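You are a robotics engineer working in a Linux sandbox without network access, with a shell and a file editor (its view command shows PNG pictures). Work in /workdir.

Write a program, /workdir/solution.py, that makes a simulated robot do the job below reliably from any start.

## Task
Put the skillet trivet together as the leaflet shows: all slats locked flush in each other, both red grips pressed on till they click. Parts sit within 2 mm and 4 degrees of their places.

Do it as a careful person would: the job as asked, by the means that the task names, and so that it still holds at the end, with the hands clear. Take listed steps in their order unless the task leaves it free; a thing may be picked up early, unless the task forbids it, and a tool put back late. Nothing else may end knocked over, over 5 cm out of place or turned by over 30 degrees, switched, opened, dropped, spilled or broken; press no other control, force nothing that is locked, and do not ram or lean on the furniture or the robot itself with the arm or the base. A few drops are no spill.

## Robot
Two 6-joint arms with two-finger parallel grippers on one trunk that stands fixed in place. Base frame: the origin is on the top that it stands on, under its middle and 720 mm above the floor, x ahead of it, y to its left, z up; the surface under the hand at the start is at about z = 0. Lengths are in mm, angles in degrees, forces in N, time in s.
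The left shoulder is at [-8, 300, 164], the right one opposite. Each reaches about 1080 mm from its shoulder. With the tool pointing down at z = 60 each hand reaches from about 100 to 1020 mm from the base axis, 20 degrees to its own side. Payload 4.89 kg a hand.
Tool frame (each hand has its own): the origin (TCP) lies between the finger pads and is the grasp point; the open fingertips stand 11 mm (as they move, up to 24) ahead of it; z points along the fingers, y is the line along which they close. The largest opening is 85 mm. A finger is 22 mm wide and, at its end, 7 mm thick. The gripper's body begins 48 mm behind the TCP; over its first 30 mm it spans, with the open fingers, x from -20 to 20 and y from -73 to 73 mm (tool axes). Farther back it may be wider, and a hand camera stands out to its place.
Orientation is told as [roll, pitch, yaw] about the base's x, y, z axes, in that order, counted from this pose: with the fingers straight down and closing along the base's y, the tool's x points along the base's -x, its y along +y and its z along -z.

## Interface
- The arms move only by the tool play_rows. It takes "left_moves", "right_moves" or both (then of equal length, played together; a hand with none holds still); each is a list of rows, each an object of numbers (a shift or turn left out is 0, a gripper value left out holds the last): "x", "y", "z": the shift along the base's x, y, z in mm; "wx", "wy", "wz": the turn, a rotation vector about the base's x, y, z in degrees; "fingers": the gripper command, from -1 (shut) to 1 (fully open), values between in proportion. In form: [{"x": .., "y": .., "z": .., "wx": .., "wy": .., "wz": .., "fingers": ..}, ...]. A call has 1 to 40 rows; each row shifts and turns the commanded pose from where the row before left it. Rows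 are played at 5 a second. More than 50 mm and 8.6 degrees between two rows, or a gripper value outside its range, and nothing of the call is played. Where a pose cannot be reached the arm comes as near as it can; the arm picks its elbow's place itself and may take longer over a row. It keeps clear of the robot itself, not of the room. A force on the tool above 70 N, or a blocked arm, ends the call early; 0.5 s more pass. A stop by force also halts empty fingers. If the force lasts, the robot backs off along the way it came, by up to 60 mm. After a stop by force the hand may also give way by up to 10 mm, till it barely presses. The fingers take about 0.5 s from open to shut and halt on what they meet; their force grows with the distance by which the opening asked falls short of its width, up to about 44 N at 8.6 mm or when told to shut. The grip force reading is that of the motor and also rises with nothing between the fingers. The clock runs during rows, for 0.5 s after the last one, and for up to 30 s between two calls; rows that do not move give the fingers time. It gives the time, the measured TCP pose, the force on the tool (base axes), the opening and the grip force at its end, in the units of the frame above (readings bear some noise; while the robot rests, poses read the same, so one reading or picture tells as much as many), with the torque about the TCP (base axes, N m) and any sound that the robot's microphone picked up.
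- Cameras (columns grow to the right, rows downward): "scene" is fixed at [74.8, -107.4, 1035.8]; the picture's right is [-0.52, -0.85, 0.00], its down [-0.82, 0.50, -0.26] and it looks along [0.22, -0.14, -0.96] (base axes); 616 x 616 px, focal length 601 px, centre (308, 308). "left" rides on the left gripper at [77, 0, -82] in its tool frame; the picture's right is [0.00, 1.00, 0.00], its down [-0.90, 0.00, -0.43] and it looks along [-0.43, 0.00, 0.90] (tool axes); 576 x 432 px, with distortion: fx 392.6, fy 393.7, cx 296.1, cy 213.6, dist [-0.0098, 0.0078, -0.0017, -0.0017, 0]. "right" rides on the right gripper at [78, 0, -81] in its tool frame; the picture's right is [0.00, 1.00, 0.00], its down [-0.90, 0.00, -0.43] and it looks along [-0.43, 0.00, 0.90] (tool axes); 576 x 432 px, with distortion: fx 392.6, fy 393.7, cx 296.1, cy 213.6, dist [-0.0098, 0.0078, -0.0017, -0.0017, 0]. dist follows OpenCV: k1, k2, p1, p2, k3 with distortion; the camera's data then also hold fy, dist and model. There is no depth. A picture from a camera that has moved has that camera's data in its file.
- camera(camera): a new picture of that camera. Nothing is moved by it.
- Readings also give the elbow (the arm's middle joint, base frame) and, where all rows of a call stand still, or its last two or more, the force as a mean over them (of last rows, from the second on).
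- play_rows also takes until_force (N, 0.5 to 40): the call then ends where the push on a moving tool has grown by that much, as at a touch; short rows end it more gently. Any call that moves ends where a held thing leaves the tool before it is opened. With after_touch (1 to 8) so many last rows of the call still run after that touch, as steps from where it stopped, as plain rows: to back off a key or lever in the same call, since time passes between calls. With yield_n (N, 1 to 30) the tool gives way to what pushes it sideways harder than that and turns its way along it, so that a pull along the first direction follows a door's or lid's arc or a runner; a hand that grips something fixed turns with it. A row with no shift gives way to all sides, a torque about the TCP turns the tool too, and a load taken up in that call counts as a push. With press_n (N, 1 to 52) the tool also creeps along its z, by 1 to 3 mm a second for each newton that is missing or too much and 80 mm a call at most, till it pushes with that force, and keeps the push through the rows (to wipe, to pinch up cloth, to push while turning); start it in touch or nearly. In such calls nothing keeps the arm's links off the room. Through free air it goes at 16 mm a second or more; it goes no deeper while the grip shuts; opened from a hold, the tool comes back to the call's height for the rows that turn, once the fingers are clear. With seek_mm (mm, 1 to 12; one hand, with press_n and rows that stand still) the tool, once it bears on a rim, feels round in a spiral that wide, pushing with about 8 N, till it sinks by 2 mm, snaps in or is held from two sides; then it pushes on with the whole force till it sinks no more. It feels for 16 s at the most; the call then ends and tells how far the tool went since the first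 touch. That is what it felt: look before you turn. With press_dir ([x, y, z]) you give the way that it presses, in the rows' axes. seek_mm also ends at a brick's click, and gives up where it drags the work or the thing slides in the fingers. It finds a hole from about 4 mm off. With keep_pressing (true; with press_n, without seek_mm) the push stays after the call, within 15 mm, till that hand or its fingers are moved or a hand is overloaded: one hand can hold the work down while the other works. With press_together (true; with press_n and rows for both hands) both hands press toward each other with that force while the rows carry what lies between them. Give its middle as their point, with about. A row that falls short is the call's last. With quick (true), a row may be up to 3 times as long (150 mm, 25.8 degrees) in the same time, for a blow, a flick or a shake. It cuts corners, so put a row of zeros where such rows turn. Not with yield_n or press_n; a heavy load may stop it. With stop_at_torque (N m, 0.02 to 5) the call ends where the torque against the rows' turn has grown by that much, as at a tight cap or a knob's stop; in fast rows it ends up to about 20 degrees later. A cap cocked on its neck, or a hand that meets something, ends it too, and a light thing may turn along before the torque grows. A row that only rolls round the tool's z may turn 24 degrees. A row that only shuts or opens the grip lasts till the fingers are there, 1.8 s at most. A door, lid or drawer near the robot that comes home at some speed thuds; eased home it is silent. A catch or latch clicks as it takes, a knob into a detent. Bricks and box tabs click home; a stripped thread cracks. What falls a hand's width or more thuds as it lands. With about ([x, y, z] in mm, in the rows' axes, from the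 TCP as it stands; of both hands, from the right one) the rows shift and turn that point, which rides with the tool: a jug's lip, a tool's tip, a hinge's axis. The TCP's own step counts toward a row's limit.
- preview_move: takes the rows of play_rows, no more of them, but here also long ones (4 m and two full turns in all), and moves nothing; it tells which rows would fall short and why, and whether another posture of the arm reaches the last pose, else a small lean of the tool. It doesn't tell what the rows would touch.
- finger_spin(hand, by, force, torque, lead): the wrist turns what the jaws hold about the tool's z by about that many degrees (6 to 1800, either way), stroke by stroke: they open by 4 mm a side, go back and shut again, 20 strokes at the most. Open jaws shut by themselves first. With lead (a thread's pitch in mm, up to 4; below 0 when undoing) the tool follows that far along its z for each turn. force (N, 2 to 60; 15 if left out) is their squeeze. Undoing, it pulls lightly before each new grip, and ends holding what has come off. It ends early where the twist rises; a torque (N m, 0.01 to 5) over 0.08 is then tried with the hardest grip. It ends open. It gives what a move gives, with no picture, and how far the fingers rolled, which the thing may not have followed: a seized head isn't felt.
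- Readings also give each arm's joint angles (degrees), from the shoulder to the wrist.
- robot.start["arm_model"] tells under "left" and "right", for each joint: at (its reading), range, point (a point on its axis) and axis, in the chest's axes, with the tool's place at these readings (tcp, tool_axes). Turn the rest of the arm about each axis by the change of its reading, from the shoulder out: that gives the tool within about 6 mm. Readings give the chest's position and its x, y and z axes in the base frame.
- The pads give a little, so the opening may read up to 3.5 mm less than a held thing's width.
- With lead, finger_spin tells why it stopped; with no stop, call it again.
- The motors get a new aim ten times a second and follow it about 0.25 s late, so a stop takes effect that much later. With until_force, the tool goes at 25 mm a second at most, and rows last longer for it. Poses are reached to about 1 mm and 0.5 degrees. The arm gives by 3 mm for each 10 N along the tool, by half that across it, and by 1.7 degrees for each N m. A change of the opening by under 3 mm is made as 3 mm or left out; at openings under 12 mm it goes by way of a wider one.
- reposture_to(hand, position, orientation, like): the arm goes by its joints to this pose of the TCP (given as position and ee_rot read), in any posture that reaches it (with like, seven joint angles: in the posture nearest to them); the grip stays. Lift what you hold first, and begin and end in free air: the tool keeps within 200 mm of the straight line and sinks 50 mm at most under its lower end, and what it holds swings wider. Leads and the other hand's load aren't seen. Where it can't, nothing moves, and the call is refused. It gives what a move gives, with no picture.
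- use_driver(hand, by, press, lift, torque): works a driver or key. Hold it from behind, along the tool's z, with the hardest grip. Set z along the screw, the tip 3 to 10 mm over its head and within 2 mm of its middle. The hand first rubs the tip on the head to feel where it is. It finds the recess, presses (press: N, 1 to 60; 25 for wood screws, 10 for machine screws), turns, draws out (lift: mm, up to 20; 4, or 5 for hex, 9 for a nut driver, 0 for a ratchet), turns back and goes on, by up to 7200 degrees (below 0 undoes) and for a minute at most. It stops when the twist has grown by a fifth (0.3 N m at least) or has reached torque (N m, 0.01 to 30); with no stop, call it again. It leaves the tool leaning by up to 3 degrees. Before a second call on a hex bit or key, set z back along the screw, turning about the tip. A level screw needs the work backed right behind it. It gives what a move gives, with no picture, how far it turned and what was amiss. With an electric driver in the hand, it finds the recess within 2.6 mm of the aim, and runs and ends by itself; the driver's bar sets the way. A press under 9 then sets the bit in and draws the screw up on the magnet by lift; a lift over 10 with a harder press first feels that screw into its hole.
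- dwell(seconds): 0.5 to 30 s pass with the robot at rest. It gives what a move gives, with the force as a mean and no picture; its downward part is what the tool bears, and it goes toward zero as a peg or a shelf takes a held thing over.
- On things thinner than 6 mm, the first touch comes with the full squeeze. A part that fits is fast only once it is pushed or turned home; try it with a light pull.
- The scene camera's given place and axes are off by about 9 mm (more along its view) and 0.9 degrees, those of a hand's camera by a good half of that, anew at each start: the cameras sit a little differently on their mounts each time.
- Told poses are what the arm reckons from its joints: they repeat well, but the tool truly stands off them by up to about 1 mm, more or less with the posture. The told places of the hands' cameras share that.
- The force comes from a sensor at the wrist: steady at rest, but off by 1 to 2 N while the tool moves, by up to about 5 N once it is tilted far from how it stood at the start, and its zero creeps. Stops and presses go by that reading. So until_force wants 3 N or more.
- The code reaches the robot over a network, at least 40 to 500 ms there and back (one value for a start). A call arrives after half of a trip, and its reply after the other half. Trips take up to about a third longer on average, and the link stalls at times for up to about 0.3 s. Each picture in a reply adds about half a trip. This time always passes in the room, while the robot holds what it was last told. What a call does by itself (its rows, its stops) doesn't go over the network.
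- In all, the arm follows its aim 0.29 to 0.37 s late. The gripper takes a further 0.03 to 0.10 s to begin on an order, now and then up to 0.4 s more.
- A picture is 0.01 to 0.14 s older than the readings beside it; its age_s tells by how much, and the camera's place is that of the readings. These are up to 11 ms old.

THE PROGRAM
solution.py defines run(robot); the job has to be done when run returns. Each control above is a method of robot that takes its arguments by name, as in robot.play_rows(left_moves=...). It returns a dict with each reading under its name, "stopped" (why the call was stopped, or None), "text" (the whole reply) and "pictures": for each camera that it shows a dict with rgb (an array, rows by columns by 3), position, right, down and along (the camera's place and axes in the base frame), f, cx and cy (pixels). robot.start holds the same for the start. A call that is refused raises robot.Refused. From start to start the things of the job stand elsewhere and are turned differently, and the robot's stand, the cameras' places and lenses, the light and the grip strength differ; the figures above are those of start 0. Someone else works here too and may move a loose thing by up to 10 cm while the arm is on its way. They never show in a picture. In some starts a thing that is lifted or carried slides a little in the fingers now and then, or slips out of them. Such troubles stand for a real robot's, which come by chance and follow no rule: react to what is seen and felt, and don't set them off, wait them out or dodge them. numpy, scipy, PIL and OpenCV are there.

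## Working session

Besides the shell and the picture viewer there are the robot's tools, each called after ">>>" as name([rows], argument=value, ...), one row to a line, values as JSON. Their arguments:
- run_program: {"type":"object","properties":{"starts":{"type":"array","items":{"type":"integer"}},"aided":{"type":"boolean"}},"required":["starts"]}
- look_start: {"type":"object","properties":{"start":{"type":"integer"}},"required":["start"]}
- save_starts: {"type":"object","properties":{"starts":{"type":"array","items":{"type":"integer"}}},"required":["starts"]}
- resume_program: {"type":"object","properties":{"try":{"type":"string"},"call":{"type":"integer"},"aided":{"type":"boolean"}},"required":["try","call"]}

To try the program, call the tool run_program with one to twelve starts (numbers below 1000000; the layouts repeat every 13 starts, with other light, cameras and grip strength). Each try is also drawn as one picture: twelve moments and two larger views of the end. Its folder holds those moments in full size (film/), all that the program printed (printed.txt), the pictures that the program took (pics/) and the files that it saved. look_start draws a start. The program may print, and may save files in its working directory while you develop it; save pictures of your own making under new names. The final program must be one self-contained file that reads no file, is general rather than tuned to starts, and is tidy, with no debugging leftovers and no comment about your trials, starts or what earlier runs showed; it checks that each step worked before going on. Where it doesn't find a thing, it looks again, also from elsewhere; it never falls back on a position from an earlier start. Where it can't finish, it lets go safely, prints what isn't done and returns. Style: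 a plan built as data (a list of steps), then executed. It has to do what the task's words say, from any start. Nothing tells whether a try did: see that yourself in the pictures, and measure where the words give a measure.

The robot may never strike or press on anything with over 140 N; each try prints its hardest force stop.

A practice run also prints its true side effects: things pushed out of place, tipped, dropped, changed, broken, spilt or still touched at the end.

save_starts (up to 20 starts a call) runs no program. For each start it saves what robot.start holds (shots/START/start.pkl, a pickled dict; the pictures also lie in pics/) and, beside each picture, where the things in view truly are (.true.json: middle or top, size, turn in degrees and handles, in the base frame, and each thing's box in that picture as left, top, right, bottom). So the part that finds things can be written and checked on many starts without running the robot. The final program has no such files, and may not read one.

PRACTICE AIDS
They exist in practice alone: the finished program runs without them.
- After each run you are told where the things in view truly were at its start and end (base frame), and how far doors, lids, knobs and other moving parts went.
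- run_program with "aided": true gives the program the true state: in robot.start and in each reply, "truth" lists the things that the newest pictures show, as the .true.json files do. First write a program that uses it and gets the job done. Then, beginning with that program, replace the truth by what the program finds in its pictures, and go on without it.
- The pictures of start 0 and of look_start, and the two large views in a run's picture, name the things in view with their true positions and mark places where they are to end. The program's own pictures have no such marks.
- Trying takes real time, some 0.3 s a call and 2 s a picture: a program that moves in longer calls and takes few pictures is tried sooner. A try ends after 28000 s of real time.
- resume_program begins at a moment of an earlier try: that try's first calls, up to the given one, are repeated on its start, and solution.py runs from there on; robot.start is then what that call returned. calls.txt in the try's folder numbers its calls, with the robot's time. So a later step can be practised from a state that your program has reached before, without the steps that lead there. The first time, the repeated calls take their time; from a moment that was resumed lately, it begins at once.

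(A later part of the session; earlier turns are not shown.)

```bash
cd /workdir && ls dev dev/src runs && wc -l dev/src/*.py
```

```text
dev:
base.py
build.py
crop.py
e1.py
e2.py
e3.py
e4.py
e5.py
ed.py
geo1.py
hm.py
kin.py
layouts.py
lg.sh
log.py
mock.py
mocks.sh
mont.py
off.py
ortho_scene.py
reach.py
src
x.npy
x_survey.py

dev/src:
10_head.py
20_poses.py
30_shapes.py
40_body.py
50_view.py
60_fit.py
65_find.py
70_track.py
72_room.py
74_arm.py
76_planner.py
80_scene.py
82_survey.py
85_handling.py
90_job.py
99_run.py

runs:
002_start1
003_start4
004_start4
005_start0
006_start4
007_start0
007_start11
007_start2
007_start3
007_start5
007_start9
008_start0
009_start4
010_start4
010_start7
011_start4
011_start7
012_start0
012_start1
012_start10
012_start11
012_start12
012_start2
012_start3
012_start5
012_start6
012_start7
012_start8
012_start9
   57 dev/src/10_head.py
   84 dev/src/20_poses.py
  199 dev/src/30_shapes.py
   93 dev/src/40_body.py
  107 dev/src/50_view.py
  132 dev/src/60_fit.py
  154 dev/src/65_find.py
  100 dev/src/70_track.py
   82 dev/src/72_room.py
  134 dev/src/74_arm.py
  151 dev/src/76_planner.py
  121 dev/src/80_scene.py
  187 dev/src/82_survey.py
  165 dev/src/85_handling.py
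  199 dev/src/90_job.py
   41 dev/src/99_run.py
 2006 total
```

```bash
cd /workdir && cat dev/src/10_head.py dev/src/20_poses.py dev/src/30_shapes.py dev/src/40_body.py dev/src/50_view.py
```

```text
"""Puts the skillet trivet together with the two arms, guided by the hand cameras.

Lengths are in mm and forces in N; poses are 4 x 4 matrices in the base frame.
"""
from dataclasses import dataclass, field, replace
from functools import lru_cache
from itertools import islice, product

import cv2
import numpy as np
from scipy import ndimage
from scipy.spatial import ConvexHull
from scipy.spatial.distance import cdist
from scipy.spatial.transform import Rotation

# ---------------------------------------------------------------- the kit and the plan

PITCH = 34.0            # from one notch to the next
NOTCH = 12.4            # width of a notch
CHAMFER = 0.6           # how far under its top a slat's eased cross edges seem to lie
PLATE_RADIUS = 130.0
PLATE_TOP = 8.0
TAB_END = 158.0         # from the plate's middle to the end of a tab
PEG_LINE = 143.0        # from the plate's middle to a pair of pegs
GRIP_ROUNDING = 4.0


@dataclass(frozen=True)
class Kind:
    name: str
    colour: str
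    size: tuple


LONG_PALE = Kind("long pale slat", "pale", (212.0, 12.0, 22.0))
SHORT_PALE = Kind("short pale slat", "pale", (148.0, 12.0, 22.0))
LONG_DARK = Kind("long dark slat", "dark", (212.0, 12.0, 22.0))
SHORT_DARK = Kind("short dark slat", "dark", (148.0, 12.0, 22.0))
GRIP = Kind("red grip", "red", (80.0, 22.0, 20.0))
PLATE = Kind("plate", "grey", (2 * TAB_END, 2 * PLATE_RADIUS, PLATE_TOP))
PART_KINDS = (LONG_PALE, SHORT_PALE, LONG_DARK, SHORT_DARK, GRIP)


@dataclass(frozen=True)
class Slot:
    """A part's place on the plate, whose x runs from tab to tab."""
    kind: Kind
    x: float
    y: float
    yaw: float


INNER = [k * PITCH for k in (-1.5, -0.5, 0.5, 1.5)]
OUTER = [k * PITCH for k in (-2.5, 2.5)]
SLOTS = ([Slot(LONG_PALE, 0, y, 0) for y in INNER] + [Slot(SHORT_PALE, 0, y, 0) for y in OUTER]
         + [Slot(LONG_DARK, x, 0, 90) for x in INNER] + [Slot(SHORT_DARK, x, 0, 90) for x in OUTER]
         + [Slot(GRIP, x, 0, 90) for x in (-PEG_LINE, PEG_LINE)])
# ---------------------------------------------------------------- poses

UP = np.array([0.0, 0.0, 1.0])
FINGERS_DOWN = np.diag([-1.0, 1.0, -1.0, 1.0])


def shift(x=0.0, y=0.0, z=0.0):
    pose = np.eye(4)
    pose[:3, 3] = x, y, z
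    return pose


def turn(axes, degrees):
    pose = np.eye(4)
    pose[:3, :3] = Rotation.from_euler(axes, degrees, degrees=True).as_matrix()
    return pose


def level_pose(x, y, z, yaw):
    return shift(x, y, z) @ turn("z", yaw)


def tool_poses(positions, angles):
    """Tool poses (n, 4, 4) for positions and [roll, pitch, yaw] as the robot tells them."""
    poses = np.tile(np.eye(4), (len(positions), 1, 1))
    poses[:, :3, :3], poses[:, :3, 3] = Rotation.from_euler("xyz", angles, degrees=True).as_matrix(), positions
    return poses @ FINGERS_DOWN


def tool_angles(poses):
    return Rotation.from_matrix((poses @ FINGERS_DOWN)[..., :3, :3]).as_euler("xyz", degrees=True)


def twist_pose(twist):
    """The pose for a shift (mm) and a rotation vector (degrees)."""
    pose = shift(*twist[:3])
    pose[:3, :3] = Rotation.from_rotvec(twist[3:], degrees=True).as_matrix()
    return pose


def pose_twist(pose):
    return np.r_[pose[:3, 3], Rotation.from_matrix(pose[:3, :3]).as_rotvec(degrees=True)]


def inverse(pose):
    return np.linalg.inv(pose)


def place(pose, points):
    return points @ pose[:3, :3].T + pose[:3, 3]


def place_each(poses, points):
    """The points (m, 3) in each of the poses (n, 4, 4)."""
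    return points @ poses[:, :3, :3].transpose(0, 2, 1) + poses[:, None, :3, 3]


def heading(pose):
    return np.degrees(np.arctan2(pose[1, 0], pose[0, 0]))


def wrapped(degrees, period=360.0):
    return (degrees + period / 2) % period - period / 2


def norm(vectors):
    return np.linalg.norm(vectors, axis=-1)


def unit(vectors):
    return vectors / (norm(vectors)[..., None] + 1e-9)


def dot(a, b):
    return (a * b).sum(-1)


def box_corners(low, high):
    return np.array(list(product(*zip(low, high))), float)


def slot_pose(slot):
    """Where a seated part's middle lies, counted from the plate's middle."""
    return level_pose(slot.x, slot.y, (PLATE_TOP + slot.kind.size[2]) / 2, slot.yaw)
# ---------------------------------------------------------------- what the things look like

UPRIGHT, ON_SIDE, UPSIDE_DOWN = 0, 90, 180      # a part's roll about its length
WARM, RIM, RED, TOOTH, CONTRAST = range(5)      # the picture channel that falls at an edge; the last may also rise


def half_size(kind, roll):
    length, width, height = kind.size
    return np.array([length, height, width] if roll == ON_SIDE else kind.size) / 2


@dataclass
class Edges:
    """Points on a thing's outline, each with its tangent and the way out of the thing."""
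    points: np.ndarray
    tangents: np.ndarray
    outward: np.ndarray
    channel: np.ndarray
    weight: np.ndarray      # share of one independent reading
    end: np.ndarray         # -1 or 1 on the thing's two ends, else 0
    slack: np.ndarray       # mm by which shadows may blur the edge

    @staticmethod
    def along(points, outward, channel, readings, end=0, slack=0.0):
        count = len(points)
        outward = np.broadcast_to(np.asarray(outward, float), (count, 3))
        return Edges(points, unit(np.gradient(points, axis=0)), outward, np.full(count, channel),
                     np.full(count, readings / count), np.full(count, end), np.full(count, slack))

    @staticmethod
    def line(start, stop, outward, *rest):
        count = max(4, int(norm(np.subtract(stop, start)) / 3.5))
        return Edges.along(np.linspace(start, stop, count), outward, *rest)

    @staticmethod
    def joined(pieces):
        return Edges(*(np.concatenate(column) for column in zip(*(vars(p).values() for p in pieces))))

    def only(self, keep):
        return Edges(*(column[keep] for column in vars(self).values()))

    def moved(self, pose):
        axes = pose[:3, :3].T
        return replace(self, points=place(pose, self.points), tangents=self.tangents @ axes, outward=self.outward @ axes)


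def teeth(kind):
    """From where to where each tooth of a slat runs."""
    half = kind.size[0] / 2
    notches = [x for x in sorted(INNER + OUTER) if abs(x) < half]
    return list(zip([-half] + [x + NOTCH / 2 for x in notches], [x - NOTCH / 2 for x in notches] + [half]))


def notches_up(kind, roll):
    return (kind.colour, roll) in (("pale", UPRIGHT), ("dark", UPSIDE_DOWN))


@lru_cache(None)
def slat_edges(kind, roll, facing=0):
    """The edges of the faces that a slat turns upward, and the foot of the end (-1 or 1) that faces the camera."""
    half, side, top = half_size(kind, roll)
    lines = [((facing * half, -3, CHAMFER - top), (facing * half, 3, CHAMFER - top), (facing, 0, 0), WARM, 1, facing, 0.5)
             ] if facing else []
    if roll == ON_SIDE:
        comb = -1 if kind.colour == "pale" else 1
        lines.append(((3 - half, -comb * side, top), (half - 3, -comb * side, top), (0, -comb, 0), WARM, 3))
        for a, b in teeth(kind):
            lines.append(((a + 3, comb * side, top), (b - 3, comb * side, top), (0, comb, 0), WARM, 0.5))
            for x, way in ((a, -1), (b, 1)):
                if abs(x) == half:
                    lines.append(((x, 3 - side, top), (x, side - 3, top), (way, 0, 0), WARM, 1, way))
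                else:
                    lines.append(((x, comb * 3, top), (x, comb * 8, top), (way, 0, 0), WARM, 0.2))
            if b < half:
                lines.append(((b + 3, 0, top), (b + NOTCH - 3, 0, top), (0, comb, 0), WARM, 0.2))
    else:
        for a, b in teeth(kind) if notches_up(kind, roll) else [(-half, half)]:
            for way in (-1, 1):
                lines.append(((a + 3, way * side, top), (b - 3, way * side, top), (0, way, 0), WARM,
                              3 * (b - a) / (2 * half)))
            for x, way in ((a, -1), (b, 1)):
                reading = (WARM, 1, way, 0.3) if abs(x) == half else (TOOTH, 0.1)
                lines.append(((x, -3, top - CHAMFER), (x, 3, top - CHAMFER), (way, 0, 0), *reading))
    return Edges.joined([Edges.line(*line) for line in lines])


def grip_edges(roll, eye):
    """The outline of the rounded grip as it is seen from eye, in the grip's own axes."""
    core = half_size(GRIP, roll) - GRIP_ROUNDING
    pieces = []
    for axis, first, second in ((0, 1, 2), (1, 0, 2), (2, 0, 1)):
        for a, b in product((-1, 1), repeat=2):
            middle = np.zeros(3)
            middle[[first, second]] = a * core[first], b * core[second]
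            sight = eye - middle
            if (a * sight[first] > 0) == (b * sight[second] > 0):
                continue
            tangent = np.eye(3)[axis]
            outward = unit(np.cross(tangent, sight))
            outward *= np.sign(outward @ middle)
            middle += GRIP_ROUNDING * outward
            reach = tangent * (core[axis] - 1)
            readings, end = (2.5, 0) if axis == 0 else (1.0 if axis == 1 else 0.2, a)
            slack = 0.0 if axis != 2 and middle[2] > 0 else 3.0
            pieces.append(Edges.line(middle - reach, middle + reach, outward, RED, readings, end, slack))
    return Edges.joined(pieces)


@lru_cache(None)
def rim_edges():
    """The upper rim of the plate: two arcs and two slightly tapered tabs."""
    top, end = PLATE_TOP / 2 - 0.4, TAB_END - 0.5
    angles = np.radians(np.arange(25, 156, 1.5))
    radial = np.c_[np.cos(angles), np.sin(angles), 0 * angles]
    pieces = []
    for way in (-1, 1):
        pieces.append(Edges.along(way * PLATE_RADIUS * radial + top * UP, way * radial, RIM, 8))
        pieces.append(Edges.line((way * end, -34, top), (way * end, 34, top), (way, 0, 0), RIM, 2.5, way))
        for side in (-1, 1):
            pieces.append(Edges.line((way * 126, side * 48.2, top), (way * 147, side * 45.2, top),
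                                     (way * 0.14, side, 0), RIM, 1, way))
    return Edges.joined(pieces)


def plate_outline(margin=0.0):
    """The plate's disc and its bar of tabs as two convex polygons."""
    angles = np.radians(np.arange(0, 360, 10))
    disc = (PLATE_RADIUS + margin) * np.c_[np.cos(angles), np.sin(angles), 0 * angles]
    return disc, box_corners((-TAB_END - margin, -49 - margin, -4), (TAB_END + margin, 49 + margin, 4))


@dataclass(eq=False)
class Thing:
    """A part or the plate; its pose has x along its length and z up."""
    kind: Kind
    pose: np.ndarray
    roll: int = UPRIGHT
    filled: list = field(default_factory=list)      # the plate's slots that hold a part

    @property
    def half(self):
        return half_size(self.kind, self.roll)

    @property
    def middle(self):
        return self.pose[:3, 3]

    def at(self, pose):
        return Thing(self.kind, pose, self.roll, self.filled)

    def seated(self, slot):
        return Thing(slot.kind, self.pose @ slot_pose(slot))

    def blocks(self):
        """The boxes that may hide something or be in the way."""
        return [self.seated(slot) for slot in self.filled] if self.kind == PLATE else [self]

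    def corners(self, margin=0.0):
        return place(self.pose, box_corners(-self.half - margin, self.half + margin))

    def top(self):
        """Points spread over the thing's upper face, well inside its outline."""
        if self.kind == PLATE:
            return place(self.pose, np.concatenate([share * plate_outline()[0] for share in (0.55, 0.9)]))
        along = np.linspace(4 - self.half[0], self.half[0] - 4, 21)
        return place(self.pose, np.c_[along, 0 * along, 0 * along + self.half[2]])

    def overlaps(self, other):
        return np.mean(self.distance(other.top()) < 3) > 0.25

    def distance(self, points):
        """Signed distance of points from the thing's box."""
        beyond = np.abs(place(inverse(self.pose), points)) - self.half
        return norm(np.maximum(beyond, 0)) + np.minimum(beyond.max(-1), 0)

    def hides(self, eye, points):
        """Which of the points lie behind the thing's box, seen from eye."""
        into = inverse(self.pose)
        start, ray = place(into, points), place(into, eye) - place(into, points)
        ray = np.where(np.abs(ray) < 1e-6, 1e-6, ray)
        a, b = (-self.half - start) / ray, (self.half - start) / ray
        return np.maximum(np.minimum(a, b).max(-1), 0) < np.minimum(np.maximum(a, b).min(-1), 1)

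    def edges(self, eye):
        """The edges that a camera at eye can measure, in the base frame."""
        own_eye = place(inverse(self.pose), eye)
        if self.kind == GRIP:
            return grip_edges(self.roll, own_eye).moved(self.pose)
        if self.kind != PLATE:
            facing = int(np.sign(own_eye[0])) if abs(own_eye[0]) > self.half[0] + 0.08 * own_eye[2] else 0
            edges = slat_edges(self.kind, self.roll, facing).moved(self.pose)
            among_pale = self.kind.colour == "dark" and self.middle[2] > self.half[2] + PLATE_TOP / 2
            return replace(edges, channel=np.full_like(edges.channel, CONTRAST)) if among_pale else edges
        rim = rim_edges()
        wall_shows = dot(unit(own_eye - rim.points), rim.outward) > 0
        rim = replace(rim, points=rim.points - np.outer(wall_shows, PLATE_TOP * UP), slack=1.5 * wall_shows)
        slats = [slat_edges(slot.kind, UPRIGHT).moved(slot_pose(slot))
                 for slot in self.filled if slot.kind.colour == "pale"]
        return Edges.joined([rim] + slats).moved(self.pose)
# ---------------------------------------------------------------- the robot's own shape

UPPER_ARM, FOREARM, WRIST_OFFSET, WRIST_LINK, TOOL_LENGTH = 425.0, 392.0, 134.0, 100.0, 242.0
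JOINT_LOW = np.array([-165.0, -90.0, 14.0, -62.0, 20.0, -170.0])
JOINT_HIGH = np.array([165.0, 108.0, 157.0, 268.0, 160.0, 170.0])
FULLY_OPEN = 85.0


def finger_reach(gap):
    """How far the fingertips stand ahead of the TCP."""
    return np.sqrt(57.5 ** 2 - (gap / 2 - 5.6) ** 2) - 33.3


def finger_boxes(gap):
    """Corners of the boxes that hold the fingers and their links, in the tool frame."""
    tip, inner = finger_reach(gap), gap / 2
    pad = box_corners((-11, inner, tip - 40), (11, inner + 8, tip))
    joint = box_corners((-10, inner + 2, tip - 56), (10, inner + 14, tip - 42))
    back = np.r_[joint, box_corners((-8, inner + 6, tip - 14), (8, inner + 13, tip - 12))]
    links = np.r_[joint, box_corners((-10, inner + 14, tip - 58), (10, inner + 32, tip - 45)),
                  box_corners((-16, 0, -90), (16, 64, -76))]
    return [box * (1, way, 1) for box in (pad, back, links) for way in (-1, 1)]


@lru_cache(64)
def hand_spheres(gap):
    """Rows of (x, y, z, radius) in the tool frame that fill the fingers, the gripper and its camera."""
    tip, inner = finger_reach(gap), gap / 2
    finger = [(x, inner + 3.6, tip - z, 3.6) for x in (-7.5, 7.5) for z in (3.6, 14)]
    finger += [(0, inner + 7, tip - 26, 11), (0, inner + 17, tip - 47, 18), (0, 50, -76, 21), (0, 24, -70, 26)]
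    body = [(0, 0, -105, 42), (0, 0, -145, 42), (80, 0, -95, 32), (50, 0, -125, 30)]
    return np.array([(x, way * y, z, r) for x, y, z, r in finger for way in (-1, 1)] + body)


def segment_distance(points, start, stop):
    """Distances of points (n, m, 3) from one segment (n, 3) for each n."""
    along = (stop - start)[:, None]
    offset = points - start[:, None]
    return norm(offset - np.clip(dot(offset, along) / dot(along, along), 0, 1)[..., None] * along)


class Linkage:
    """The joint angles and the links of one arm for a batch of tool poses."""

    def __init__(self, shoulder, tools):
        mirror = np.array([1.0, -np.sign(shoulder[1]), 1.0])
        shoulder = shoulder * mirror
        across, ahead = tools[:, :3, 0] * mirror, tools[:, :3, 2] * mirror
        wrist = tools[:, :3, 3] * mirror - TOOL_LENGTH * ahead
        reach = wrist - shoulder
        radius = norm(reach[:, :2])
        swing = np.arctan2(reach[:, 1], reach[:, 0]) - np.arcsin(WRIST_OFFSET / np.maximum(radius, WRIST_OFFSET))
        out = np.c_[np.cos(swing), np.sin(swing), 0 * swing]
        side = np.cross(UP, out)
        link = unit(np.cross(ahead, side))
        r, z = dot(reach - WRIST_LINK * link, out), (reach - WRIST_LINK * link)[:, 2]
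        cosine = np.clip((r * r + z * z - UPPER_ARM ** 2 - FOREARM ** 2) / (2 * UPPER_ARM * FOREARM), -1, 1)
        bend = np.arccos(cosine)
        lean = np.arctan2(r, z) - np.arctan2(FOREARM * np.sin(bend), UPPER_ARM + FOREARM * cosine)
        pitch = np.degrees(lean + bend - np.arctan2(dot(link, out), link[:, 2])) + 90
        spin = np.arctan2(dot(across, np.cross(link, ahead)), -dot(across, link))
        self.angles = np.c_[wrapped(np.degrees(swing)), np.degrees(lean), np.degrees(bend), wrapped(pitch - 103) + 103,
                            np.degrees(np.arccos(np.clip(dot(ahead, side), -1, 1))), np.degrees(spin)]
        self.slack = np.minimum(np.minimum(self.angles - JOINT_LOW, JOINT_HIGH - self.angles).min(1),
                                radius - WRIST_OFFSET - 25)

        axis = np.broadcast_to(shoulder, wrist.shape)
        upper = out * np.sin(lean)[:, None] + UP * np.cos(lean)[:, None]
        root, elbow = axis + 138 * side, axis + 7 * side + UPPER_ARM * upper
        middle = wrist - WRIST_LINK * link
        first = middle - 127 * side
        capsules = {"foot": (axis - 164 * UP, axis - 120 * UP, 76), "column": (axis - 100 * UP, axis + 20 * UP, 60),
                    "shoulder": (root - 100 * side, root + 20 * side, 60), "upper": (root, root + 400 * upper, 52),
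                    "elbow": (elbow - 10 * side, elbow + 140 * side, 60), "forearm": (elbow, first, 42),
                    "wrist 1": (first - 20 * side, first + 120 * side, 42),
                    "wrist 2": (middle - 10 * link, middle + 110 * link, 42),
                    "wrist 3": (wrist - 20 * ahead, wrist + 60 * ahead, 42)}
        self.capsules = {name: (a * mirror, b * mirror, r) for name, (a, b, r) in capsules.items()}

    def spheres(self, names=None):
        """Centres (n, m, 3) and radii (m) that fill the named links."""
        centres, radii = [], []
        for name in names or self.capsules:
            start, stop, radius = self.capsules[name]
            count = 2 + int(norm(stop[0] - start[0]) / 60)
            centres.append(np.linspace(start, stop, count, axis=1))
            radii += [radius] * count
        return np.concatenate(centres, 1), np.array(radii, float)

    def clearance(self, centres, radii, names=None):
        """The least gap between spheres (n, m, 3) and the named links."""
        return np.min([(segment_distance(centres, start, stop) - radii - radius).min(1)
                       for start, stop, radius in map(self.capsules.get, names or self.capsules)], axis=0)
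# ---------------------------------------------------------------- pictures

def camera_pose(picture):
    pose = shift(*picture["position"])
    left, _, right = np.linalg.svd(np.c_[picture["right"], picture["down"], picture["along"]])
    pose[:3, :3] = left @ right
    return pose


def sample(image, pixels, outside=0.0):
    """The image's values at sub-pixel places (..., 2)."""
    values = ndimage.map_coordinates(image, [pixels[..., 1].ravel(), pixels[..., 0].ravel()], order=1, cval=outside)
    return values.reshape(pixels.shape[:-1])


class Shot:
    """What a hand's camera was pointed at: the picture, its told pose, and the robot's shape just then."""

    def __init__(self, arm, other, picture, tool=None):
        self.hand, self.picture = arm.hand, picture
        self.tool = arm.tool if tool is None else tool
        self.told = self.tool @ arm.mount
        between = box_corners((-16, -arm.gap, -90), (11, arm.gap, finger_reach(arm.gap))) * (1, 0.5, 1)
        self.boxes = [place(self.tool, box) for box in finger_boxes(arm.gap) + [between] * (arm.load is not None)]
        centres, radii = arm.links(self.tool).spheres(("foot", "column", "shoulder", "upper", "elbow", "forearm"))
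        self.centres, self.radii = map(np.concatenate, zip((centres[0], radii), other.spheres()))


class View:
    """A shot through a corrected camera, with the channels in which the things stand out."""

    def __init__(self, shot, correction, margin):
        picture = shot.picture
        self.hand, self.told, self.tool = shot.hand, shot.told, shot.tool
        self.focal = np.array([picture["f"], picture.get("fy", picture["f"])])
        self.centre = np.array([picture["cx"], picture["cy"]])
        self.distortion = picture.get("dist", np.zeros(5))
        self.pose = self.told @ twist_pose(correction)
        self.eye = self.pose[:3, 3]
        self.rgb = np.asarray(picture["rgb"])
        self.mask_robot(shot.boxes, shot.centres, shot.radii, margin)

    def depth(self, points):
        return (points - self.eye) @ self.pose[:3, 2]

    def project(self, points):
        own = (points - self.eye) @ self.pose[:3, :3]
        flat = np.clip(own[..., :2] / np.maximum(own[..., 2:], 1e-3), -4, 4)
        x, y = flat[..., 0], flat[..., 1]
        k1, k2, p1, p2, k3 = self.distortion
        r2 = np.minimum(x * x + y * y, 2.0)
        radial = 1 + r2 * (k1 + r2 * (k2 + r2 * k3))
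        bent = np.stack([x * radial + 2 * p1 * x * y + p2 * (r2 + 2 * x * x),
                         y * radial + 2 * p2 * x * y + p1 * (r2 + 2 * y * y)], -1)
        return bent * self.focal + self.centre

    def paint(self, mask, corners, value):
        """Fills the outline of a convex body in mask."""
        if self.depth(corners).min() > 5:
            cv2.fillConvexPoly(mask, cv2.convexHull(self.project(corners).round().astype(np.int32)), value)

    def mask_robot(self, boxes, centres, radii, margin):
        """Leaves out the pixels that show the given boxes and spheres of the robot, and margin px more."""
        self.clear = np.ones(self.rgb.shape[:2], np.float32)
        for box in boxes:
            self.paint(self.clear, box, 0)
        around = np.radians(np.arange(0, 360, 30))[:, None, None]
        sight = centres - self.eye
        first = unit(np.cross(sight, self.pose[:3, 0]))
        rings = centres + 1.1 * radii[:, None] * (np.cos(around) * first + np.sin(around) * np.cross(unit(sight), first))
        ahead = (self.depth(rings).min(0) > 5) & (norm(sight) > 1.5 * radii)
        for outline in self.project(rings[:, ahead]).round().astype(np.int32).transpose(1, 0, 2):
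            cv2.fillConvexPoly(self.clear, outline.copy(), 0)
        self.clear = cv2.erode(self.clear, np.ones((2 * margin + 1, 2 * margin + 1), np.uint8))

    def develop(self, table_tint):
        """Works out the colour channels against the table's own blue, as it is seen here or was seen before."""
        self.table_tint = table_tint
        rgb = self.rgb.astype(np.float32)
        logs = np.log(cv2.GaussianBlur(rgb, (0, 0), 1.3) + 6)
        blue, green = logs[..., 2] - logs[..., 0], logs[..., 1] - logs[..., 0]
        lit = (self.clear > 0) & (logs[..., 1] > np.log(45))
        bluest = np.percentile(blue[lit], 90) if lit.any() else 0.0
        if self.table_tint is None or bluest > self.table_tint[0] - 0.12:
            table = lit & (np.abs(blue - bluest + 0.04) < 0.08)
            self.table_tint = (np.median(blue[table]), np.median(green[table])) if table.any() else (0.35, 0.2)
        self.warmth = self.table_tint[0] - blue
        self.yellow = green - self.table_tint[1] + 0.55 * self.warmth
        self.light = logs[..., 1]
        self.table = ((self.warmth < 0.2) & (self.light > np.log(30)) & (self.yellow < 0.15)
                      & (self.clear > 0)).astype(np.float32)
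        r, g, b = np.moveaxis(cv2.GaussianBlur(rgb, (0, 0), 0.7), -1, 0)
        warm = r - b * np.exp(-self.table_tint[0])
        self.channels = [warm, -b, r - g * np.exp(0.35 - self.table_tint[1]), b, warm]

    def shows(self, points):
        return sample(self.clear, self.project(points)) > 0.99

    def from_above(self, images, height, step=2.0, radius=430.0):
        """The images as a map of the level plane at height, and the place of the map's first cell."""
        lean = self.pose[:2, 2] / max(-self.pose[2, 2], 0.5)
        radius = min(radius, 1.1 * (self.eye[2] - height) + 60)
        origin = self.eye[:2] + 0.8 * lean * (self.eye[2] - height) - radius
        cells = np.arange(0, 2 * radius, step)
        points = np.stack(np.meshgrid(origin[0] + cells, origin[1] + cells, [height], indexing="ij"), -1)[:, :, 0]
        pixels = self.project(points).astype(np.float32)
        return [cv2.remap(image, pixels, None, cv2.INTER_LINEAR) for image in images], origin
```

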